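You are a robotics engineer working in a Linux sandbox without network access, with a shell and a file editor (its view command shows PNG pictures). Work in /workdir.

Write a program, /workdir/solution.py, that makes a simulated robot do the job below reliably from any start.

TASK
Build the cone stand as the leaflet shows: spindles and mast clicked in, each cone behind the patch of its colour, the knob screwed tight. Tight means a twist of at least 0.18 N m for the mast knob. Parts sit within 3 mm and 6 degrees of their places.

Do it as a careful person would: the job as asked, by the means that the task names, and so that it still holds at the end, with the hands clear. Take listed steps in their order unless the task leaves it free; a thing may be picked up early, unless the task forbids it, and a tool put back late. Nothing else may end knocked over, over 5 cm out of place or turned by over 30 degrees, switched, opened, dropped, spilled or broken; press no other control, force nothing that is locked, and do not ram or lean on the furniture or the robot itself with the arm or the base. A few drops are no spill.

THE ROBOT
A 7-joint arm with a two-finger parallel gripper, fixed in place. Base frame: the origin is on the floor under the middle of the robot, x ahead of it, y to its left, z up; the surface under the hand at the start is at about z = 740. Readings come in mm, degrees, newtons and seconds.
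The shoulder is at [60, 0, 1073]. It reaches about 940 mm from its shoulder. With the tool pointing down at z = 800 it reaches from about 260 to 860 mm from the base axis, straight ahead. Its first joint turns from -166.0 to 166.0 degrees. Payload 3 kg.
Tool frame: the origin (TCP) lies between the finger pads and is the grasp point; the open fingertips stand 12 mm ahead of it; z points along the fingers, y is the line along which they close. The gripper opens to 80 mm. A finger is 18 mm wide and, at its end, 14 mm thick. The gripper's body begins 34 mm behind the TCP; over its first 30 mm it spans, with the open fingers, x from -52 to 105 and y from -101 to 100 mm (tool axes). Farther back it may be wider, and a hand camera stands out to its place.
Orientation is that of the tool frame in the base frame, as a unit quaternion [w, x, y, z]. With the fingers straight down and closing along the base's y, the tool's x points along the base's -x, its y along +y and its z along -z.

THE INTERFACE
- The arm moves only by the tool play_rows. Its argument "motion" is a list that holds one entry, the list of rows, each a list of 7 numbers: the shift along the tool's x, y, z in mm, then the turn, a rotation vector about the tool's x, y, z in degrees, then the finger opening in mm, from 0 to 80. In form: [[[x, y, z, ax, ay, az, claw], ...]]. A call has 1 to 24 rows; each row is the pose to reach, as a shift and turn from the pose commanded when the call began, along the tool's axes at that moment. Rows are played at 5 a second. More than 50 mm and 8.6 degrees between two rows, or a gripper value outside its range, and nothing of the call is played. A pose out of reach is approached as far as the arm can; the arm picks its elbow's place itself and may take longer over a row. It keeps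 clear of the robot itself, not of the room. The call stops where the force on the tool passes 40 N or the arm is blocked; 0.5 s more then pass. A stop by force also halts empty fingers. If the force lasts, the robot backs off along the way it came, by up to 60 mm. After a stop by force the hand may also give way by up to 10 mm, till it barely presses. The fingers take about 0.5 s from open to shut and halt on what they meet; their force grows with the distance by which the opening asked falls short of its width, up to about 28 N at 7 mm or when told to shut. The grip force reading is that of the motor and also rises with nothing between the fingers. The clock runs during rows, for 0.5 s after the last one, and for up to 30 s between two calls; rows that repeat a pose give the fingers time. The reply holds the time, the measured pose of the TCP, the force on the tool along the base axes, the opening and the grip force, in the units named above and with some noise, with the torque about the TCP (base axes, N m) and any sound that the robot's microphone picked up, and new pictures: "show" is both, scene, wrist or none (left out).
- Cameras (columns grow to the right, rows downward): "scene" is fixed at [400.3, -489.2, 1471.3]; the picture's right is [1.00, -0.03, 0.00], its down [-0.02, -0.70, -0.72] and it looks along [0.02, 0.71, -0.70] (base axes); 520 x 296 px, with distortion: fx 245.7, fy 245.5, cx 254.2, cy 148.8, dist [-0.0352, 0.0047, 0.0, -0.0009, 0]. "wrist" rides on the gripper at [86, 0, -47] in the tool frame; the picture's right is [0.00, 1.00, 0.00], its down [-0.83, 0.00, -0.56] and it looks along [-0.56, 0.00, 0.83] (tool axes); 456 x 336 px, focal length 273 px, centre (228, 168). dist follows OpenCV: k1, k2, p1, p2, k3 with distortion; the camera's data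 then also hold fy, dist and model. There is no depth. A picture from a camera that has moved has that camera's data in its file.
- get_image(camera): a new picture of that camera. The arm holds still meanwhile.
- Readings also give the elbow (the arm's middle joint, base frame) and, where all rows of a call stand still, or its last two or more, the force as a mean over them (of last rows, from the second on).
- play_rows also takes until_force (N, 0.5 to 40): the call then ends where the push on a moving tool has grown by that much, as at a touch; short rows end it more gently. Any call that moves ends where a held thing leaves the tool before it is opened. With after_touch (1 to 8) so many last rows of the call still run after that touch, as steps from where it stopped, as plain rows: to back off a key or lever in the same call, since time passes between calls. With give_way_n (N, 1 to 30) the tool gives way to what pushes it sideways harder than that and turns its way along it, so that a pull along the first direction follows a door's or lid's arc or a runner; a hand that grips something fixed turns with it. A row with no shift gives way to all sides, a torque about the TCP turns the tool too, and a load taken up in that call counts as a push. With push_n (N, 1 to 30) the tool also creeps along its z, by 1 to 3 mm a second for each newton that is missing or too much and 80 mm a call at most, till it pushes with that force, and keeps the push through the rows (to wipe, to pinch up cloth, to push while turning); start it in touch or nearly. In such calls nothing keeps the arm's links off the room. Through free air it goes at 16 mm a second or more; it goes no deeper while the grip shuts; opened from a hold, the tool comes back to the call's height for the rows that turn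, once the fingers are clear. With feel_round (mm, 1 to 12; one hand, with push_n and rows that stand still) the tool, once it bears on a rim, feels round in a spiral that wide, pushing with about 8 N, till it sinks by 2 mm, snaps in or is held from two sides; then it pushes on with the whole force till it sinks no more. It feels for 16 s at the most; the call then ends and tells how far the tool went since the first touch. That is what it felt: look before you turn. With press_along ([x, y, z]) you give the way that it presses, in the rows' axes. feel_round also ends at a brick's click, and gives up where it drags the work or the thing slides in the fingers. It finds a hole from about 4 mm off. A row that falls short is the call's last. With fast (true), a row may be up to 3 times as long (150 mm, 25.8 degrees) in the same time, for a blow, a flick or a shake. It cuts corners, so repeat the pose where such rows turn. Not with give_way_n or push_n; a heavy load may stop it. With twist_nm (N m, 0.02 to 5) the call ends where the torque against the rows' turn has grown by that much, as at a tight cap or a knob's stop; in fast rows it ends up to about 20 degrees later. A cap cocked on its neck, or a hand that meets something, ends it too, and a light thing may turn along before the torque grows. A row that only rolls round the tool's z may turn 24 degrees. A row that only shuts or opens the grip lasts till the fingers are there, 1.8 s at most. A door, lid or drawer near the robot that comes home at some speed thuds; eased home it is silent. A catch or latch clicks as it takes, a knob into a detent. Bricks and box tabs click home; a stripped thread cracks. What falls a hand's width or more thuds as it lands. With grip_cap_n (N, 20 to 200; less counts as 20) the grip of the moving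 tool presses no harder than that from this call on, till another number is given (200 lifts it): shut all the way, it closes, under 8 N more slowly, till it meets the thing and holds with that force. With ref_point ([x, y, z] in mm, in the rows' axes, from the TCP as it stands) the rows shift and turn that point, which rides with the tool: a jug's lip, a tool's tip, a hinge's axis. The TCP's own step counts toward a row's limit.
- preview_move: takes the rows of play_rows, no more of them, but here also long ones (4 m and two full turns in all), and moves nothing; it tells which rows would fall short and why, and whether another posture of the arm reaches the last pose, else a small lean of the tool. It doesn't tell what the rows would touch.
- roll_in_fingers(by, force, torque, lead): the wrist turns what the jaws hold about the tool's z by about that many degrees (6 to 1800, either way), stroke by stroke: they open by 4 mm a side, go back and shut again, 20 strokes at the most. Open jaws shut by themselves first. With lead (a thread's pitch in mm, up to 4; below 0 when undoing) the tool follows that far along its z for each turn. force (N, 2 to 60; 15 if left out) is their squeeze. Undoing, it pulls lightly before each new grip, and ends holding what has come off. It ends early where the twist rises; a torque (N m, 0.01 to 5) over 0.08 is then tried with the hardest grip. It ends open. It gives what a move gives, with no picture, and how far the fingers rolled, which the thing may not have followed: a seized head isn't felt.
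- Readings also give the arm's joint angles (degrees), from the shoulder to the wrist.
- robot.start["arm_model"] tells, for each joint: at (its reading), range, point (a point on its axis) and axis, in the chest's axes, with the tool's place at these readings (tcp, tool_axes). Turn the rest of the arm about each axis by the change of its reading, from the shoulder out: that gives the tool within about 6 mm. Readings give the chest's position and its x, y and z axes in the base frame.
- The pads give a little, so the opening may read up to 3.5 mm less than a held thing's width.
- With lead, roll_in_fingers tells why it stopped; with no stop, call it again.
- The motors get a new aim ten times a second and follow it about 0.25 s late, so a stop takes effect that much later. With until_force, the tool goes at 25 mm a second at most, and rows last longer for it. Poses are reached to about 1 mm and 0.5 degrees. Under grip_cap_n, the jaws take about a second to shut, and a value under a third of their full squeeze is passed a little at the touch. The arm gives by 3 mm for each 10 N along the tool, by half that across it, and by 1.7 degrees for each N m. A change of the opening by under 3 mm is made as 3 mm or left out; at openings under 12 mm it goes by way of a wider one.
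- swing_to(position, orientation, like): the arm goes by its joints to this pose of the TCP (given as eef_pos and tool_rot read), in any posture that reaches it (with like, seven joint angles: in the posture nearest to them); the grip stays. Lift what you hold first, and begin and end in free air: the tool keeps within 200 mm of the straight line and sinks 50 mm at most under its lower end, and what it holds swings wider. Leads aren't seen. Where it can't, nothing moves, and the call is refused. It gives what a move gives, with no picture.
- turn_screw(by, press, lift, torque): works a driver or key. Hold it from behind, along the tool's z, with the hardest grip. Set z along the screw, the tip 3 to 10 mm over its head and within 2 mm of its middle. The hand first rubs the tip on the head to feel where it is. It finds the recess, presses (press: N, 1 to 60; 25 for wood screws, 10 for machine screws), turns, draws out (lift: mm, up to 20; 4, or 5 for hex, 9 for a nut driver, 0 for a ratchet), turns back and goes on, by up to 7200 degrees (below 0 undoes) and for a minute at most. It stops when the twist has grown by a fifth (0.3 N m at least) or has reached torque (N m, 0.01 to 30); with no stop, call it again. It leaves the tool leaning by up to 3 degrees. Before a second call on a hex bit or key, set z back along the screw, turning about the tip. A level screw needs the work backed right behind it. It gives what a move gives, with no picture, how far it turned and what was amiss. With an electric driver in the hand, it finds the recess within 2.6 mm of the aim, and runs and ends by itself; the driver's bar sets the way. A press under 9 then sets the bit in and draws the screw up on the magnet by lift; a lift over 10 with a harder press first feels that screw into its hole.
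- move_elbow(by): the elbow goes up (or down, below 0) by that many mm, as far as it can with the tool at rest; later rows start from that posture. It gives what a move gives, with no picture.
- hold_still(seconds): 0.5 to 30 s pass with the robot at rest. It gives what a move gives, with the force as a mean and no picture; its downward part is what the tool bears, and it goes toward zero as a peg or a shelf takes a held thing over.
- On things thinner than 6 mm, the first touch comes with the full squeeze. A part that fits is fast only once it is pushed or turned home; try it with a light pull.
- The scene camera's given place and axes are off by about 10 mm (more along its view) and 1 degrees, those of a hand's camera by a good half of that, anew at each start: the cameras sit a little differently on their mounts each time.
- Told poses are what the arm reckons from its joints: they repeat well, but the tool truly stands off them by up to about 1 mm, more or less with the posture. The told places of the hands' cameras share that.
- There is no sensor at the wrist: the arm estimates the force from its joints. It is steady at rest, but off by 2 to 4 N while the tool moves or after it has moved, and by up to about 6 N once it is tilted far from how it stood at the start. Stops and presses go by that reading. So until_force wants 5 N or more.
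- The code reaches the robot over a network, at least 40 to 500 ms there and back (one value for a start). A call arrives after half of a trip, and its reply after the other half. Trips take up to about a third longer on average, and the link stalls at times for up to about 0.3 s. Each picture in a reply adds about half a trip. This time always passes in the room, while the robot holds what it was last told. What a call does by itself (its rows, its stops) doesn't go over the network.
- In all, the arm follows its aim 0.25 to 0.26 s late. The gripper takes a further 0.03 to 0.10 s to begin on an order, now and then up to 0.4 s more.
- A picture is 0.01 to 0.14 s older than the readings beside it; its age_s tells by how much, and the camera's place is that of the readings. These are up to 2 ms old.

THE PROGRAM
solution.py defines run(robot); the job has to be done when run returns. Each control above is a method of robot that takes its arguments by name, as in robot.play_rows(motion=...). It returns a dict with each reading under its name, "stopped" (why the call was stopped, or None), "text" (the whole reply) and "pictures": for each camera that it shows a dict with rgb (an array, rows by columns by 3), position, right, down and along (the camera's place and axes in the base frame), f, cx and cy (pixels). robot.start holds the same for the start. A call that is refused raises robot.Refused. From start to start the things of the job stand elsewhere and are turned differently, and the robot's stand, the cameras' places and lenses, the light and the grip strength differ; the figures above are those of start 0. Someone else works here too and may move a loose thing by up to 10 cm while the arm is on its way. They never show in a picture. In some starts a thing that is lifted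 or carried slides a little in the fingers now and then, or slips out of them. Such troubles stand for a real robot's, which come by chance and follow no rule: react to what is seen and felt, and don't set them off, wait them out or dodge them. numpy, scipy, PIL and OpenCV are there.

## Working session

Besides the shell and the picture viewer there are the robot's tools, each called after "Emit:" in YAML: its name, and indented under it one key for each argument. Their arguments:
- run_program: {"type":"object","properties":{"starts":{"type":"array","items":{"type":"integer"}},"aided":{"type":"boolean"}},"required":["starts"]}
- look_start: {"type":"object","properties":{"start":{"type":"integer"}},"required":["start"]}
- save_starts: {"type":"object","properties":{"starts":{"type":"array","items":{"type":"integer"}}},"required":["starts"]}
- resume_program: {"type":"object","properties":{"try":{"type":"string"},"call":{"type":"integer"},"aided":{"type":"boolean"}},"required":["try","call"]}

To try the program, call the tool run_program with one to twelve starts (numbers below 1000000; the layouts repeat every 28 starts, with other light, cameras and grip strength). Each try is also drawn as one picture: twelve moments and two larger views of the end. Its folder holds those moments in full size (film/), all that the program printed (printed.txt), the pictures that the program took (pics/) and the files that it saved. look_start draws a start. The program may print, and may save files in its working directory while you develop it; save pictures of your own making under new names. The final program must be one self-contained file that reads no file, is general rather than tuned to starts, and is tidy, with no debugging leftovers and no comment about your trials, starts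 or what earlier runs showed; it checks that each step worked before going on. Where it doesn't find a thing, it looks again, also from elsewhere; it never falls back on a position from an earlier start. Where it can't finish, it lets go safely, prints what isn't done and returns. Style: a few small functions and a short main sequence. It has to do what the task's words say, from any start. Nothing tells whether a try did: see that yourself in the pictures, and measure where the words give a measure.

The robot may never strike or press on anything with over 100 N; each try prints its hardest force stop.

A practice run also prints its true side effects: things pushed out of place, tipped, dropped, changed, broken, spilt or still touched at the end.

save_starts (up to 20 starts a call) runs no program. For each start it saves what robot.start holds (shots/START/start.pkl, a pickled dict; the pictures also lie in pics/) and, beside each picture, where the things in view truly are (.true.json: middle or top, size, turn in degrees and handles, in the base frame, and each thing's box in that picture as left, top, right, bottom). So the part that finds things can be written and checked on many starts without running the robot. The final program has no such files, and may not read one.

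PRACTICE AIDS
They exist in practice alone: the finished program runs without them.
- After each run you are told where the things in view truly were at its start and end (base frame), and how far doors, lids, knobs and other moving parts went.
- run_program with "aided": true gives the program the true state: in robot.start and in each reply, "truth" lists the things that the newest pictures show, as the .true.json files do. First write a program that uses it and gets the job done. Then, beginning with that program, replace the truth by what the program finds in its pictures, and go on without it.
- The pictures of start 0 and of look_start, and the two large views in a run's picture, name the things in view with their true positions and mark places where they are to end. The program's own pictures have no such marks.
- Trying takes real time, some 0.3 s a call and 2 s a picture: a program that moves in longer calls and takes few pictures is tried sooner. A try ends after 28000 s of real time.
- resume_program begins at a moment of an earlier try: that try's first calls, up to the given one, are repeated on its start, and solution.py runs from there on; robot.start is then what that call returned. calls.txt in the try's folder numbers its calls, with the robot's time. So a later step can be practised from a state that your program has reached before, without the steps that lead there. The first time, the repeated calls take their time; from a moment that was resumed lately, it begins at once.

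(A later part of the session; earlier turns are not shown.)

```bash
cd /workdir && cat src/b_parts.py src/f_plan.py
```

```text
# ---------------------------------------------------------------- shapes

Solid = namedtuple('Solid', 'round low high a b x y')


def peg(low, high, radius, top_radius=None, x=0):
    return Solid(True, low, high, radius, top_radius or radius, x, 0)


def box(low, high, long, wide, x=0, y=0):
    return Solid(False, low, high, long / 2, wide / 2, x, y)


def distance(solids, points):
    """How far points lie outside the solids; negative inside."""
    nearest = np.full(points.shape[:-1], np.inf)
    for s in solids:
        x, y, z = abs(points[..., 0] - s.x), abs(points[..., 1] - s.y), points[..., 2]
        if s.round:
            side = np.hypot(x, y) - s.a - (s.b - s.a) * np.clip((z - s.low) / (s.high - s.low), 0, 1)
        else:
            side = np.maximum(x - s.a, y - s.b)
        nearest = np.minimum(nearest, np.maximum(side, np.maximum(s.low - z, z - s.high)))
    return nearest


def rim(s, z, step):
    """Points round a solid at height z, about step apart, and the tangents there."""
    if s.round:
        radius = np.interp(z, (s.low, s.high), (s.a, s.b))
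        angles = np.linspace(0, 2 * np.pi, 6 + int(2 * np.pi * radius / step), endpoint=False)
        way = np.c_[np.cos(angles), np.sin(angles), 0 * angles]
        return radius * way + (s.x, s.y, z), way[:, [1, 0, 2]] * (-1, 1, 0)
    ends = corners(s, z)
    return joined(segment(ends[k - 1], ends[k], step) for k in range(4))


def corners(s, z):
    return np.array([(s.x + i * s.a, s.y + j * s.b, z) for i, j in ((1, 1), (-1, 1), (-1, -1), (1, -1))])


def segment(start, end, step):
    count = 1 + int(length(end - start) / step)
    shares = (np.arange(count)[:, None] + .5) / count
    return start + shares * (end - start), np.tile((end - start) / length(end - start), (count, 1))


def joined(pieces):
    return tuple(np.concatenate(part) for part in zip(*pieces))


def edges(s, eye, step):
    """The rims and the sides of a solid as seen from eye: points and tangents."""
    if s.round:
        towards = eye[:2] - (s.x, s.y)
        radius = s.a + (s.b - s.a) * (eye[2] - s.low) / (s.high - s.low)
        angles = np.radians(heading(towards)) + np.arccos(np.clip(radius / length(towards), -1, 1)) * np.array([-1, 1])
        way = np.c_[np.cos(angles), np.sin(angles), 0 * angles]
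        sides = zip(s.a * way + (s.x, s.y, s.low), s.b * way + (s.x, s.y, s.high))
    else:
        sides = zip(corners(s, s.low), corners(s, s.high))
    return joined([rim(s, s.low, step), rim(s, s.high, step)] + [segment(a, b, step) for a, b in sides])


@lru_cache(maxsize=None)
def skin(solids):
    """Points all over the solids."""
    points = []
    for s in solids:
        step = max(5, min(s.a + s.b, s.high - s.low) / 15)
        points += [rim(s, z, step)[0] for z in np.linspace(s.low, s.high, 2 + int((s.high - s.low) / step))]
        xs, ys = (np.linspace(-half, half, 2 + int(2 * half / step)) for half in (s.b if s.round else s.a, s.b))
        top = np.array([(s.x + x, s.y + y, s.high) for x in xs for y in ys])
        points.append(top[distance([s], top) < .01])
    return np.concatenate(points)


# ---------------------------------------------------------------- the things

@dataclass(frozen=True)
class Kind:
    name: str
    colour: object       # what the first solid looks like: a word, or (hue, spread, least saturation)
    solids: tuple
    marks: tuple = ()    # holes and prints on faces that look up, or at height 0 down
    stand: tuple = ()    # the wooden fixture in which it waits on its board
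    repeat: int = 0      # the turn about its axis after which it is the same; 0 if round
    rests: tuple = (0,)  # the tilts at which it may be found
    leans: tuple = ()    # more tilts, with one end up on something
    lays: tuple = (0,)   # the tilts at which it may be put down
    grip: float = 0      # where it is held, above its foot
    width: float = 0     # how thick it is there
    seat: float = 0      # the height of its foot in the finished stand
    entry: float = 0     # how far above its seat it meets its hole or pin
    slack: float = 0     # how far it may be left to slide home by itself


SLOTS = (-118, -48, 48, 118)
PATCHES = tuple(box(14, 14, 32.2, 14.2, x, -38.9) for x in SLOTS)
PLATE = box(0, 14, 300.2, 97.9)
BASE = Kind('base', 'white',
            (PLATE, box(14, 39.6, 22.5, 22.5), *(peg(14, 29, 10.7, x=x) for x in SLOTS)),
            (box(39.7, 39.7, 13, 13), *(peg(29.2, 29.2, 4.4, x=x) for x in SLOTS), *PATCHES),
            repeat=360, grip=33, width=22.6)
PROPPED = (42, 54, 66, 74, 82, 98, 106, 114, 126, 138)
SPINDLE = Kind('spindle', 'thin', (peg(0, 80, 4),), stand=(peg(0, 21, 10.9),),
               rests=(0, 90), leans=PROPPED, lays=(90,), grip=68, width=8, seat=14, entry=16)
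DISH = Kind('dish', 'dark', (peg(0, 8.7, 28),), (peg(1.7, 1.7, 4.2), peg(0, 0, 4.2)),
            lays=(0, 70), grip=5.5, width=56, seat=30, entry=64, slack=48)
HOLDER = Kind('holder', (16, 8, .5), (peg(0, 35, 14.5, 10.6),), (peg(35, 35, 4.4), peg(0, 0, 4.4)),
              rests=(0, 96, 180), lays=(0, 96, 110), grip=25, width=25, seat=33, entry=61, slack=45)
CONE = Kind('cone', None, (peg(13.7, 90, 25.7, 18.2), peg(0, 13.7, 21), peg(90, 100, 9.1)), (peg(100, 100, 6.9),),
            rests=(0, 95), lays=(0, 95), grip=80, width=40, seat=33, entry=61, slack=21)
MAST = Kind('mast', 'thin', (box(0, 165, 12.1, 12.1), box(165, 176.5, 7.8, 7.8), peg(176.5, 184.5, 2.5)),
            stand=(box(0, 28, 29.5, 29.5),), repeat=90,
            rests=(0, 90), leans=PROPPED, lays=(90,), grip=155, width=12, seat=14, entry=26)
BAR = Kind('guide bar', (178, 16, .35), (box(0, 12, 260, 18),),
           (box(12, 12, 9.1, 9.1), *(peg(12, 12, 5, x=x) for x in SLOTS)),
           repeat=180, leans=(-36, -24, -14, -6, 6, 14, 24, 36), grip=7, width=18, seat=179, entry=20)
KNOB = Kind('knob', (357, 9, .5), (peg(9.5, 19.7, 14.4), peg(0, 9.5, 9)),
            rests=(0, 52, 90, 180), lays=(0, 15, 105), grip=19, width=29, seat=192, entry=7, slack=5)
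LEAFLET = Kind('leaflet', 'white', (box(0, 310, 3, 430),))
EASEL = (box(-20, 150, 180, 450, x=83),)  # the room under and behind the leaflet
BOARD_HEIGHT = 8
WOOD = (32, 13, .25)
TIGHT = .26  # N m for the knob, with a margin over the 0.18 asked for


def resting(kind, tilt, ground):
    """The pose of a thing that lies at a tilt on the ground, with its first solid over the origin."""
    pose = frame(turn=(0, tilt, 0))
    pose[:2, 3] = -to_world(pose, skin(kind.solids[:1])).mean(0)[:2]
    return raised(pose, ground - to_world(pose, skin(kind.solids))[:, 2].min())


def end_for_end(kind, pose):
    return pose @ frame(kind.solids[0].high * UP, (0, 180, 0))


class Thing:
    """A thing at a pose; its origin is the middle of its foot."""

    def __init__(self, kind, pose, in_stand=False):
        self.kind, self.pose, self.in_stand = kind, pose, in_stand

    @property
    def solids(self):
        return self.kind.solids + (self.kind.stand if self.in_stand else ())

    @property
    def middle(self):
        return to_world(self.pose, UP * max(s.high for s in self.solids) / 2)

    def points(self):
        return to_world(self.pose, skin(self.solids))

    def distance(self, points):
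        return distance(self.solids, to_local(self.pose, points))


def fingers(gap, stroke=0):
    """The two fingers in the tool's frame, with the space that each sweeps as it opens by stroke."""
    return tuple(box(low, high, 18, thick + stroke, y=side * (gap + thick + stroke) / 2)
                 for side in (-1, 1) for low, high, thick in ((-8, 12.5, 14), (-34, -8, 26)))


PAD = (box(-5.6, 11.4, 17, 80),)
PALM = (box(-100, -34, 64, 202), box(-100, -34, 158, 70, x=27), box(-260, -100, 110, 110))
WRIST = (peg(-62, 62, 62),)




# ---------------------------------------------------------------- planning

RISE = 45   # how far the hand keeps back from a part, and lifts it to draw it out of its stand
PLAY = 12   # how much wider than a part the fingers open
HOVER = 20  # how far above its entry a part is looked at
TIP = 1.5   # how far the fingertips stay above the ground
THIN = 6    # with a shorter strip of a part between the pads, the fingertips go right down to the ground

# start, end: the part's poses; hold: the tool in the part's frame; drop: how far above the end the part is let go;
# twist: how far the fingers turn the part about the vertical as they close
Grasp = namedtuple('Grasp', 'cost part start hold end drop twist', defaults=(np.inf, None, None, None, None, 0, 0))


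def cheapest(grasps):
    return min(grasps, key=lambda grasp: grasp.cost, default=Grasp())


class Room:
    """The space that the things leave free."""

    def __init__(self, scene, without=None):
        self.scene = scene
        cloud = np.concatenate([np.zeros((0, 3)), *(thing.points() for thing in scene.things(without))])
        self.cloud = cloud[cloud[:, 2] > scene.ground(cloud, 1) + 1]

    def beside(self, pose, solids):
        """How far solids at a pose stay from the things."""
        points = to_world(pose, skin(solids))
        near = ((self.cloud > points.min(0) - 30) & (self.cloud < points.max(0) + 30)).all(1)
        return distance(solids, to_local(pose, self.cloud[near])).min(initial=30)

    def below(self, pose, solids):
        """How far solids at a pose stay above the ground."""
        points = to_world(pose, skin(solids))
        points = points[points[:, 2] < points[:, 2].min() + PLATE.high]
        return (points[:, 2] - self.scene.ground(points, 3)).min()

    def clearance(self, pose, solids):
        return min(self.beside(pose, solids), self.below(pose, solids))

    def hand_clearance(self, pose, gap):
        """How far the hand and the wrist stay from everything, but for the fingertips from the ground."""
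        body = min(self.clearance(pose, PALM), self.clearance(frame(wrist_of(pose)), WRIST))
        return min(body - 2, self.beside(pose, fingers(gap)))

    def crowding(self, pose, gap):
        """What it costs to have the hand there; infinite if it would touch something."""
        clearance = self.hand_clearance(pose, gap)
        bad_luck = sum(apart(pose, other) < 70 for other in self.scene.shunned)
        return 3 * ramp(clearance, 12, 0) + 2 * bad_luck if clearance > 1.5 else np.inf


def strain(pose, rise):
    """What it costs the arm to take a pose and to rise from it; infinite if it cannot."""
    reach = max(stretch(pose), stretch(raised(pose, rise)))
    if reach > REACH:
        return np.inf
    radius, _, _, roll, sideways, inwards = polar(pose)
    if not -100 < roll < 190 or -inwards > min(47, radius / 13) or tilt_of(pose) < 80:
        return np.inf
    lean = (np.hypot(sideways, inwards) + abs(sideways) / 2 + max(inwards, 0) / 2) / 16
    return 3 * ramp(reach, 680, REACH) + ((roll - 45) / 135) ** 2 + lean


def variants(kind, pose):
    """A pose in those of its equal ways that leave its y, along which the fingers close, about level."""
    first = 0 if kind.repeat else heading(pose[2, :3])
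    turned = [pose @ spin(first + turn) for turn in range(0, 360, kind.repeat or 15)]
    return [pose for pose in turned if abs(pose[2, 1]) < (.25 if kind.repeat else .1)]


def squared(start, hold, twist):
    """How a part lies once fingers that close on it askew have turned it square."""
    spot = to_world(start, hold[:3, 3])
    return frame(spot, twist * UP) @ frame(-spot) @ start


def opening_for(part, pose, twist):
    """How wide the fingers open to come down round a part."""
    if not twist:
        return part.kind.width + PLAY
    local = to_local(pose, part.points())
    return 2 * abs(local[abs(local[:, 0]) < 13, 1]).max(initial=part.kind.width / 2) + PLAY


def bite(room, kind, start, hold, opening, deeper=0):
    """The tool's pose for a hold with the fingertips kept off the ground, and the strip of the part between the pads."""
    pose, body = start @ hold, kind.solids[0]
    pose = raised(pose, max(0, TIP - room.below(pose, fingers(kind.width - 1, (opening - kind.width) / 2))))
    x = 0 if body.round else np.clip(hold[0, 3], 2 - body.a, body.a - 2)
    line = to_world(start, np.arange(body.low, body.high, .25)[:, None] * UP + (x, 0, 0))
    return pose, np.sum(distance(PAD, to_local(pose, line + UP * deeper)) < 0) / 4


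def picking(room, part, start, hold, twist=0):
    """The grasp that takes a part with a hold, and its cost."""
    kind, square = part.kind, squared(start, hold, twist)
    opening = opening_for(part, square @ hold, twist)
    pose, strip = bite(room, kind, square, hold, opening)
    if strip < THIN:
        _, strip = bite(room, kind, square, hold, opening, TIP)
    if strip < 3.5 or opening > 80 or distance(PALM, to_local(pose, part.points())).min() < 2:
        return Grasp()
    crowding = max(room.crowding(pose @ frame(-back * UP), opening) for back in (0, RISE / 2, RISE))
    lever = length((pose[:3, 3] - to_world(square, UP * kind.solids[0].high / 2))[:2])
    cost = strain(pose, RISE) + crowding + 4 * ramp(strip, 10, 3) + 20 * abs(start[2, 1]) + lever / 20 + abs(twist) / 10
    return Grasp(cost, part, start, np.linalg.inv(square) @ pose, twist=twist)


def placing(room, taking, ends, mounting, limit=np.inf):
    """The cheapest way to go on from the taking of a part to one of the ends."""
    best, kind = Grasp(limit), taking.part.kind
    entry, slack, price = (kind.entry, kind.slack, 1 / 12) if mounting else (0, 42, 1 / 3)
    for end in sorted(ends, key=lambda end: strain(raised(end @ taking.hold, slack), 0)):
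        for drop in range(0, slack + 1, 3):
            pose = raised(end @ taking.hold, drop)
            cost = taking.cost + strain(pose, max(0, entry + HOVER - drop)) + drop * price
            if cost < best.cost and room.below(pose, fingers(kind.width, PLAY / 2)) > -.5:
                cost += room.crowding(pose, kind.width + PLAY)
                best = cheapest([best, taking._replace(cost=cost, end=end, drop=drop)])
            elif cost == np.inf and drop == 0 and strain(raised(pose, slack), 0) == np.inf:
                break
    return best if best.cost < limit else Grasp()


def grip_spots(kind, mounting):
    """Where a part may be held; a long one anywhere along it if it is only to be put elsewhere."""
    if mounting or not kind.leans:
        return [(0, 0, kind.grip)]
    if kind is BAR:
        return [(x, 0, kind.grip) for x in (-100, -50, 0, 50, 100)]
    return [(0, 0, z) for z in np.linspace(12, kind.grip, 5)]


def plan(scene, part, end, mounting=True, limit=np.inf):
    """The cheapest way to take a part and bring it to a pose; its cost is infinite if there is none under the limit."""
    room, kind, best = Room(scene, part), part.kind, Grasp(limit)
    starts, ends = variants(kind, part.pose), variants(kind, end)
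    if kind is SPINDLE and tilt_of(part.pose) > 20:
        starts += variants(kind, end_for_end(kind, part.pose))
    tilts = (0,) if mounting and kind is KNOB else range(-180, 180, 5)
    holds = [hand_pose(spot, 0, tilt) for tilt in tilts for spot in grip_spots(kind, mounting)]
    leans = [[180 - max((tilt_of(pose @ hold) for pose in poses[:4]), default=0) for poses in (starts, ends)] for hold in holds]
    for (first, second), hold in sorted(zip(leans, holds), key=lambda entry: sum(entry[0])):
        if first > 65 or second > 100 or (first + second) / 16 > best.cost:
            continue
        taking = Grasp(best.cost - second / 16)
        for effort, start in sorted(((strain(start @ hold, RISE), start) for start in starts), key=lambda entry: entry[0]):
            if effort < taking.cost:
                taking = cheapest([taking, picking(room, part, start, hold)])
        if taking.part:
            best = cheapest([best, placing(room, taking, ends, mounting, best.cost)])
    return best if best.cost < limit else Grasp()


def spare_places(scene, part, tilt):
    """Free places on the boards where a part could lie at a tilt, the handier ones first."""
    room, kind, options = Room(scene, part), part.kind, []
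    rest = resting(kind, tilt, scene.table + BOARD_HEIGHT)
    lies = heading(part.pose[:3, 2 if tilt_of(part.pose) > 45 else 0])
    for board in scene.boards:
        for spot in to_world(board.pose, [(x, y, 0) for x in range(-150, 151, 30) for y in range(-150, 151, 30)]):
            for turn in range(-180, 180, 30) if tilt or kind.repeat else (0,):
                pose = frame(spot * (1, 1, 0), (0, 0, lies + turn)) @ rest
                effort = abs(radius_of(spot) - 600) + .4 * length(spot - part.middle) + .3 * abs(turn)
                if (scene.ground(to_world(pose, skin(kind.solids)[::9]), -8) > scene.table).mean() > .85:
                    options.append((effort - 8 * min(room.beside(frame(spot), (peg(0, 60, 40),)), 30), pose))
    options.sort(key=lambda option: option[0])
    return (pose for _, pose in options if room.beside(pose, kind.solids) >= 20)


def plan_detour(scene, part, seat):
    """A way to put a part down where the hand can then take it to its seat, or at least nearer to upright."""
    best, home = Grasp(), part.pose
    for tilt in part.kind.lays:
        last_resort = 50 + tilt / 3 if tilt < tilt_of(home) - 20 else np.inf
        for _, pose in zip(range(30), spare_places(scene, part, tilt) if tilt < tilt_of(home) + 30 else ()):
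            there = plan(scene, part, pose, mounting=False, limit=best.cost)
            if there.cost < best.cost:
                part.pose = pose
                onward = min(plan(scene, part, seat, limit=best.cost - there.cost).cost, last_resort)
                part.pose = home
                best = cheapest([best, there._replace(cost=there.cost + onward + length((pose - home)[:3, 3]) / 80)])
    return best


def any_taking(room, part, limit=np.inf):
    """The cheapest way to get hold of a part at all, if need be with the fingers askew to it."""
    best, kind = Grasp(limit), part.kind
    twists = (0, -20, 20, -40, 40, -55, 55) + (() if kind.leans else (-70, 70, 90))
    for twist, start, tilt in product(twists, variants(kind, part.pose), range(-180, 180, 10)):
        for hold in (hand_pose(spot, 0, tilt) for spot in grip_spots(kind, False)):
            pose = squared(start, hold, twist) @ hold
            if tilt_of(pose) > 115 and abs(twist) / 10 + strain(pose, RISE) < best.cost:
                best = cheapest([best, picking(room, part, start, hold, twist)])
    return best if best.cost < limit else Grasp()


def plan_rescue(scene, part, _):
    """A way to get a part out of a tight spot to a free place."""
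    room, kind = Room(scene, part), part.kind
    taking = any_taking(room, part)
    places = (pose for tilt in kind.lays for pose in islice(spare_places(scene, part, tilt), 20))
    ends = (end for pose in places for end in variants(kind, pose))
    return placing(room, taking, ends, False) if taking.part else Grasp()


def landings(room, part, direction):
    """Poses of the shut fingers just behind a part, from which they can push it one way, with their costs."""
    points, across = part.points(), np.cross(UP, direction)
    for share, yaw, tilt in product((0, -.2, .2, -.35, .35), range(0, 360, 30), range(-45, 46, 15)):
        over = hand_pose(points.mean(0) + share * np.ptp(points @ across) * across, heading(direction) + yaw, tilt)
        over = raised(over, TIP - room.below(over, fingers(0)))
        behind = (frame(-back * direction) @ over for back in range(12, 400, 3))
        pose = next(pose for pose in behind if distance(fingers(0) + PALM, to_local(pose, points)).min() > 3)
        pose = raised(pose, max(0, TIP - room.below(pose, fingers(0))))
        if distance(fingers(0), to_local(frame(12 * direction) @ pose, points)).min() < -1.5:
            yield 5 * abs(share) + pushing(room, pose) + room.crowding(raised(pose, RISE / 2), 0), pose


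def pushing(room, pose):
    """What it costs to have the shut fingers at a pose near the ground."""
    return strain(pose, RISE) + room.crowding(pose, 0) if room.below(pose, fingers(0)) > TIP / 2 else np.inf


def plan_push(scene, part):
    """The first and last pose of the shut fingers that push a part to where it can be taken; None if there are none."""
    room, points, least, best = Room(scene, part), part.points(), np.inf, None
    lying = tilt_of(part.pose) > 30 and part.kind is not BAR
    tight = min(2, room.beside(part.pose, part.solids)) - 2
    for angle in heading(part.pose[:3, 2 if lying else 0]) + np.arange(0, 360, 90 if part.kind.leans else 45):
        direction = spin(angle)[:3, 0]
        starts = sorted(landings(room, part, direction), key=lambda entry: entry[0])
        for shift in np.arange(15, 151, 15)[:, None] * direction:
            slide, rise = frame(shift + 4 * direction), (scene.ground(points + shift) - points[:, 2]).max()
            starts = [(cost, pose) for cost, pose in starts if cost < least and pushing(room, slide @ pose) < np.inf]
            moved = Thing(part.kind, frame(shift + rise * UP) @ part.pose)
            if not starts or rise > 4 or room.beside(moved.pose, moved.solids) < tight:
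                break
            cost, start = starts[0][0] + length(shift) / 50, starts[0][1]
            cost += any_taking(room, moved, least - cost).cost
            if cost < least:
                least, best = cost, (start, slide @ start)
    return best
```

```bash
cd /workdir && cat src/g_look.py src/h_skills.py src/i_main.py
```

```text
# ---------------------------------------------------------------- looking round

def travel(arm, scene, target):
    """Goes across to a pose and down; what it carries, it lifts only where and as far as things are in the way."""
    room, gap = Room(scene), max(arm.opening, arm.gap)

    def clear(pose):
        return (min(room.hand_clearance(pose, gap), room.below(pose, fingers(gap))) > 12
                and (not arm.held or room.clearance(pose @ arm.in_hand, arm.held.solids) > HOVER - 3))

    def level(pose, height):
        return within_reach(raised(pose, height - pose[2, 3]))

    arm.mind_elbow()
    stations, height = [arm.pose, *way(arm.pose, target, 12)], arm.pose[2, 3]
    for here, ahead in zip(stations, stations[1:]):
        needed = height if arm.held else max(height, target[2, 3])
        while needed < 1180 and not (clear(level(here, needed)) and clear(level(ahead, needed))):
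            needed += 20
        if needed > height:
            arm.go(level(here, height))
            arm.go(level(here, needed))
            height = needed
    arm.go(level(target, height))
    arm.go(target)


def look_from(arm, scene, poses):
    """Pictures from the poses, each raised as far as the things under it need."""
    views, room = [], Room(scene)
    for pose in poses:
        while room.hand_clearance(within_reach(pose), 80) < 20:
            pose = raised(pose, 15)
        travel(arm, scene, within_reach(pose))
        views.append(arm.look())
    return views


def sweep(arm, scene, shift=0):
    """Pictures of the whole table round the base, from an outer and an inner arc."""
    azimuths = bearing(scene.base.middle) + shift + np.arange(-50, 51, 20)
    return look_from(arm, scene, [*(from_polar(745, azimuth, 1050, 180, 0, -27) for azimuth in azimuths),
                                  *(from_polar(475, azimuth, 1065, 0, 0, 12) for azimuth in azimuths[::-1])])


def look_round(arm, scene, place, height, rolls=(-60, 20, 100, 180)):
    """Pictures of a place from all sides."""
    radius = np.clip(radius_of(place), 380, 740)
    return look_from(arm, scene, [from_polar(radius, bearing(place), height, roll) for roll in rolls])


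def seek_base(arm, scene):
    """Swings the camera over the table, from where the hand is, till the base shows."""
    start, views = bearing(arm.pose[:3, 3]), []
    for turn in (0, 25, 50, -25, -50, 75, 100, -75, 12, 37, -12, -37):
        azimuth = np.clip(start - np.copysign(1, start) * turn, -140, 140)
        views += look_from(arm, scene, [from_polar(665, azimuth, 1090, 180, 0, -27)])
        if scene.find_base(views[-2:], arm.pose[:3, 3], 400, MOUNT_DOUBT):
            return
    raise Trouble('the base is not in sight')


def survey(arm, scene):
    """Finds the base, sets the camera right by it and finds all else; returns the cone for each slot."""
    seek_base(arm, scene)
    views = sweep(arm, scene) + look_round(arm, scene, scene.base.middle, 1025)
    if not scene.find_base(views, scene.base.middle, 220, MOUNT_DOUBT):
        raise Trouble('the base cannot be measured')
    close = look_round(arm, scene, scene.base.middle, 925, (180, 100, 20, -60))
    fit(scene.base, views + close, [], BASE_DOUBT, (3, 2, 2), mount=MOUNT_DOUBT)
    scene.table = scene.base.pose[2, 3]
    cones = scene.learn_colours(views + close)
    scene.find_boards(views, 650)
    scene.missing = [*cones.values(), MAST, *[HOLDER] * 4, *[SPINDLE] * 4, *[DISH] * 4, BAR, KNOB]
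    scene.find_missing(views, scene.base.middle, 650)
    scene.find_leaflet(views, 750)
    return cones


def take_stock(arm, scene, place):
    """Looks again at the things round a place, and farther afield for what is missing."""
    views = look_round(arm, scene, place, 1010)
    for thing in [thing for thing in scene.loose if length((thing.middle - place)[:2]) < 200]:
        if scene.in_sight(thing, views) and not scene.confirm(thing, views, .55):
            scene.forget(thing)
    if scene.in_sight(scene.base, views) and not scene.confirm(scene.base, views):
        follow_base(arm, scene)
    search(arm, scene, views, place, NEARBY)
    for shift in (10, -5):
        if scene.missing:
            views += sweep(arm, scene, shift)
            search(arm, scene, views, scene.base.middle, 650)


def search(arm, scene, views, centre, radius):
    """Finds missing parts in the views; one that seems to have fallen gets a closer look from all sides."""
    for _ in range(3):
        fallen = [part for part in scene.find_missing(views, centre, radius)
                  if tilt_of(part.pose) > 5 or part.kind.stand and not part.in_stand]
        for part in fallen:
            views += look_round(arm, scene, part.middle, part.points()[:, 2].max() + 160)
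            if scene.examine(part, views[-4:]) < .55 or not scene.may_lie(part, 4):
                scene.forget(part)
                scene.refuted += [part] * 2
        if all(part in scene.loose for part in fallen):
            return


def follow_base(arm, scene):
    """Finds the base again, as it may have been moved."""
    views = look_round(arm, scene, scene.base.middle, 1080 if arm.held else 1010)
    if not scene.confirm(scene.base, views) and not scene.find_base(views, scene.base.middle, 300):
        raise Trouble('the base is not in sight')


# ---------------------------------------------------------------- handling

def pick(arm, scene, grasp):
    """Takes a part, after a last look at it, and lifts it."""
    part, kind = grasp.part, grasp.part.kind
    pose = squared(grasp.start, grasp.hold, grasp.twist) @ grasp.hold
    part.pose, arm.opening = grasp.start, opening_for(part, pose, grasp.twist)
    travel(arm, scene, pose @ frame(-RISE * UP))
    views = [arm.look()]
    if (kind is DISH or kind is MAST and tilt_of(part.pose) > 20) and scene.lies_reversed(part, views):
        raise Trouble(f'the {kind.name} lies the other way round')
    if not scene.confirm(part, views):
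        raise Lost(part)
    if length((part.pose - grasp.start)[:3, 3]) > 4:
        raise Trouble(f'the {kind.name} has shifted')
    square = squared(part.pose, grasp.hold, grasp.twist)
    pose, strip = bite(Room(scene, part), kind, square, grasp.hold, arm.opening)
    arm.go(pose @ frame(-RISE * UP))
    if not arm.feel(pose):
        arm.settle(pose)
        if strip < THIN:
            arm.play([raised(pose, -TIP - .5)] * 3)
    elif apart(arm.pose, pose) > 4:
        raise Lost(part)
    arm.open(0)
    if arm.gap < kind.width / 2 if grasp.twist else abs(arm.gap - kind.width) > min(5, kind.width / 3):
        scene.refuted.append(part)
        raise Lost(part)
    scene.take_up(part)
    arm.held, arm.origin, arm.in_hand = part, part.pose, np.linalg.inv(grasp.hold)
    arm.in_hand[:3, 3] += row(arm.pose, square @ grasp.hold)[:3] * (1, 0, 1)
    if arm.feel(raised(arm.pose, RISE), 20):
        raise Trouble(f'the {kind.name} does not come free')
    if tilt_of(arm.origin) > 20:
        arm.look()


def carrying_to(arm, pose, height=0):
    """The pose of the tool that has the held part so high above a pose."""
    return raised(pose, height) @ np.linalg.inv(arm.in_hand)


def let_go(arm):
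    arm.held = None
    arm.open(max(arm.gap, arm.opening) + PLAY)
    arm.rise(RISE)


def set_down(arm, scene, pose, drop=0):
    """Puts the held part on a free place."""
    part = arm.held
    travel(arm, scene, carrying_to(arm, pose, RISE))
    arm.look()
    if apart(arm.pose, carrying_to(arm, pose, RISE)) < 25:
        arm.go(carrying_to(arm, pose, RISE))
    arm.feel(raised(arm.pose, (drop or -2) - RISE), 6)
    scene.loose.append(part)
    let_go(arm)


def push_aside(arm, scene, start, end):
    """Pushes a part along the ground with the shut fingers."""
    arm.open(0)
    travel(arm, scene, raised(start, RISE))
    if not arm.feel(start):
        arm.feel(end, 12)
    arm.rise(RISE)


def draw_base_in(arm, scene):
    """Slides the base a little nearer, by its square boss, if its farthest hole is hard to reach."""
    far = max(to_world(scene.base.pose, [(x, 0, 0) for x in SLOTS]), key=radius_of)
    inwards, points = -spin(bearing(far))[:3, 0], scene.base.points()
    shifts = [shift for shift in (15, 24, 33, 42) if shift < radius_of(far) - 835
              and all(thing.distance(points + shift * inwards).min() > 8 for thing in scene.boards + scene.things(scene.base))]
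    if not shifts:
        return
    holds = [scene.base.pose @ hand_pose(UP * BASE.grip, yaw, tilt) for yaw in (0, 180) for tilt in range(-30, 31, 10)]
    pose, arm.opening = min(holds, key=lambda pose: strain(pose, RISE)), BASE.width + PLAY
    travel(arm, scene, raised(pose, RISE))
    if scene.confirm(scene.base, [arm.look()]) and not arm.feel(pose):
        arm.open(0)
        arm.feel(frame(shifts[-1] * inwards) @ arm.pose, 15)
        scene.base.pose = frame(arm.pose[:3, 3] * (1, 1, 0) - pose[:3, 3] * (1, 1, 0)) @ scene.base.pose
    let_go(arm)
    follow_base(arm, scene)


# ---------------------------------------------------------------- mounting

BESIDE = ((0, 1), (0, -1), (1, 0), (-1, 0), (1, 1), (1, -1), (-1, -1), (-1, 1), (0, 2), (0, -2), (2, 0), (-2, 0))


def hover(arm, scene, grasp, on_base):
    """Brings the held part over its place, with part and base freshly measured; returns the grasp as it then is."""
    kind = arm.held.kind
    for _ in range(5):
        seat = scene.base.pose @ on_base
        end = min(variants(kind, seat), key=lambda end: apart(end, grasp.end))
        if apart(carrying_to(arm, end), grasp.end @ grasp.hold) > 8:
            grasp = placing(Room(scene), grasp._replace(hold=np.linalg.inv(arm.in_hand)), variants(kind, seat), True)
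            if grasp.cost == np.inf:
                raise Trouble(f'the {kind.name} cannot be brought to its place as it is held')
            end = grasp.end
        travel(arm, scene, carrying_to(arm, end, kind.entry + HOVER))
        view = arm.look()
        if scene.in_sight(scene.base, [view]) and not scene.confirm(scene.base, [view]):
            follow_base(arm, scene)
            continue
        end = scene.base.pose @ on_base @ np.linalg.inv(seat) @ end
        if apart(arm.pose, carrying_to(arm, end, kind.entry + HOVER)) < 8:
            return grasp._replace(end=end)
    raise Trouble(f'the {kind.name} does not stay put in the hand')


def lower(arm, seat, drop):
    """Lowers the held part straight towards its seat, till it is there or bears on something."""
    above = carrying_to(arm, seat, arm.held.kind.entry + 5)
    if not arm.feel(above):
        arm.settle(above, arm.in_hand[:3, 3])
        arm.feel(carrying_to(arm, seat, drop or -1))


def insert(arm, seat, drop):
    """Tells whether the held part went in. If it bears, it feels round; a rod would swing, and is tried beside."""
    part, kind = arm.held, arm.held.kind

    def inside():
        return arm.clicked or (part.pose - seat)[2, 3] < (kind.entry - 4 if kind.stand else max(kind.slack + 4, kind.entry / 2))

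    arm.go(carrying_to(arm, seat, kind.entry + HOVER))
    lower(arm, seat, drop)
    if kind.stand and not inside():
        arm.push(16)
    elif not inside():
        arm.push(8, feel_round=3)
    for offset in BESIDE:
        if kind.stand and not inside():
            arm.play([raised(arm.pose, 6)] * 2)
            lower(arm, frame(1.4 * spin(heading(arm.pose[:3, 1]))[:3, :2] @ offset) @ seat, drop)
    return inside()


def screw_tight(arm):
    """Turns the knob till the twist reaches the torque; tells whether it did."""
    arm.held = None
    for _ in range(5):
        arm.take(arm.robot.roll_in_fingers(by=1080, force=15, torque=TIGHT, lead=1))
        if arm.stopped:
            break
    return 'torque' in str(arm.stopped)


def fit_in(arm, scene, grasp, on_base):
    """Puts the held part in its place, makes it fast and lets go; tells whether it is fast."""
    kind, arm.clicked = arm.held.kind, False
    for attempt in range(3):
        if attempt == 2:
            follow_base(arm, scene)
        grasp = hover(arm, scene, grasp, on_base)
        if insert(arm, grasp.end, grasp.drop):
            break
        if arm.feel(raised(arm.pose, HOVER), 10):
            break
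    else:
        raise Trouble(f'the {kind.name} does not go in')
    for force in (16, 25):
        if kind.stand and not arm.clicked and (arm.held.pose - grasp.end)[2, 3] > -4:
            arm.push(force)
    return screw_tight(arm) if kind is KNOB else arm.clicked or not kind.stand


def press_top(arm, scene, part):
    """Presses a standing part down with the shut fingers; tells whether it clicked."""
    top = to_world(part.pose, UP * part.kind.solids[-1].high)
    poses = [hand_pose(top, bearing(top) + yaw, tilt) @ frame(-12.5 * UP)
             for yaw, tilt in [(yaw, 0) for yaw in range(-60, 181, 30)] + [(0, tilt) for tilt in range(5, 46, 5)]]
    room = Room(scene, part)
    pose = min(poses, key=lambda pose: strain(pose, HOVER) + room.crowding(pose, 0))
    arm.open(0)
    travel(arm, scene, raised(pose, HOVER))
    if arm.feel(raised(pose, -7)):
        for force in (20, 30, 30):
            if not arm.clicked:
                arm.push(force)
        if not arm.clicked:
            arm.feel(raised(arm.pose, -12), 30)
    arm.rise(RISE)
    return arm.clicked


def is_seated(arm, scene, part):
    """Whether a look, or else a look from all sides, shows a mounted part at its place."""
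    return scene.shows_seated(part, [arm.look()]) or scene.shows_seated(part, look_round(arm, scene, part.middle, 1010))


def mount(arm, scene, grasp):
    """Takes a part, puts it in its place on the base, makes it fast and checks it."""
    part, on_base = grasp.part, np.linalg.inv(scene.base.pose) @ grasp.end
    pick(arm, scene, grasp)
    try:
        fast = fit_in(arm, scene, grasp, on_base)
    except Lost:
        if length((part.pose - scene.base.pose @ on_base)[:2, 3]) > 15:
            raise
        fast = part.kind is not KNOB and (arm.clicked or not part.kind.stand)
    let_go(arm)
    scene.mounted.append((part, on_base))
    if not is_seated(arm, scene, part):
        raise Lost(part)
    if not fast and not (screw_again(arm, scene, part) if part.kind is KNOB else press_top(arm, scene, part)):
        raise Lost(part)


def screw_again(arm, scene, knob):
    """Takes hold of the knob on its stud and tightens it; tells whether it got tight."""
    poses = [pose @ hand_pose(UP * KNOB.grip, 0) for pose in variants(KNOB, knob.pose)]
    pose, arm.opening = min(poses, key=lambda pose: strain(pose, RISE)), KNOB.width + PLAY
    travel(arm, scene, raised(pose, RISE))
    tight = not arm.feel(raised(pose, 2)) and screw_tight(arm)
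    let_go(arm)
    return tight and is_seated(arm, scene, knob)


# ---------------------------------------------------------------- the job

RETRIES = 12  # how many setbacks and detours a step may take


def leaflet_steps(scene, cones):
    """The leaflet's steps, each a list of parts and their places along the base, the farthest first."""
    slots = sorted(SLOTS, key=lambda x: -radius_of(to_world(scene.base.pose, (x, 0, 0))))
    rows = [[(kind, x) for x in slots] for kind in (SPINDLE, DISH, HOLDER)]
    return [*rows, [(cones[x], x) for x in slots], [(MAST, 0)], [(BAR, 0)], [(KNOB, 0)]]


def choose(scene, planner, step):
    """The first entry of a step that the planner finds a grasp for, and the cheapest such grasp."""
    for kind, x in step:
        seat = scene.base.pose @ frame((x, 0, kind.seat))
        grasp = cheapest(planner(scene, part, seat) for part in scene.loose if part.kind is kind)
        if grasp.cost < np.inf:
            return (kind, x), grasp
    return None, None


def advance(arm, scene, step):
    """Mounts one part of a step, or else puts or pushes one to where it can be taken better."""
    entry, grasp = choose(scene, plan, step)
    if grasp:
        mount(arm, scene, grasp)
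        step.remove(entry)
        return
    grasp = choose(scene, plan_detour, step)[1] or choose(scene, plan_rescue, step)[1]
    if grasp:
        pick(arm, scene, grasp)
        set_down(arm, scene, grasp.end, grasp.drop)
        take_stock(arm, scene, grasp.part.middle)
        return
    stuck = [part for part in scene.loose if any(part.kind is kind for kind, _ in step) and not part.in_stand]
    for part in stuck:
        push = plan_push(scene, part)
        if push:
            push_aside(arm, scene, *push)
            scene.forget(part)
            take_stock(arm, scene, arm.pose[:3, 3])
            return
    for part in stuck:
        scene.refuted.append(part)
        scene.forget(part)
    raise Trouble(f'no {step[0][0].name} can be brought to its place')


def free_hand(arm, scene):
    """Puts a held part back where it lay, and draws the hand up."""
    if arm.held:
        set_down(arm, scene, arm.origin)
    else:
        let_go(arm)


def work_off(arm, scene, step):
    """Mounts the parts of a step; after a setback it frees the hand and takes stock."""
    place = None
    for _ in range(len(step) + RETRIES):
        try:
            if place is not None:
                free_hand(arm, scene)
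                take_stock(arm, scene, place)
                place = None
            advance(arm, scene, step)
        except Lost as lost:
            print(f'Setback: {lost}.')
            place = lost.part.middle
            scene.forget(lost.part)
        except Trouble as trouble:
            print(f'Setback: {trouble}.')
            place = (arm.origin if arm.held else arm.pose)[:3, 3]
            scene.shunned.append(arm.pose)
        if not step:
            return
    raise Trouble('too many setbacks')


def inspect(arm, scene):
    """Draws the hand clear, and looks at the finished stand from all sides."""
    views = look_round(arm, scene, scene.base.middle, 1060)
    scene.confirm(scene.base, views)
    for part, _ in scene.mounted:
        if part.kind not in (SPINDLE, DISH, HOLDER) and not scene.shows_seated(part, views):
            raise Trouble(f'a {part.kind.name} does not show at its place')


def run(robot):
    scene = Scene()
    arm = Arm(robot, scene.camera)
    steps = [[(replace(BASE, name='everything'), 0)]]
    try:
        steps = leaflet_steps(scene, survey(arm, scene))
        if scene.missing:
            take_stock(arm, scene, scene.base.middle)
        draw_base_in(arm, scene)
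        for step in steps:
            work_off(arm, scene, step)
        inspect(arm, scene)
        print('The cone stand is built.')
    except (Trouble, robot.Refused) as trouble:
        print(f'Stopped: {trouble}. Not done:', ', '.join(kind.name for step in steps for kind, _ in step) or 'the last check')
        with suppress(Trouble, robot.Refused):
            free_hand(arm, scene)
```

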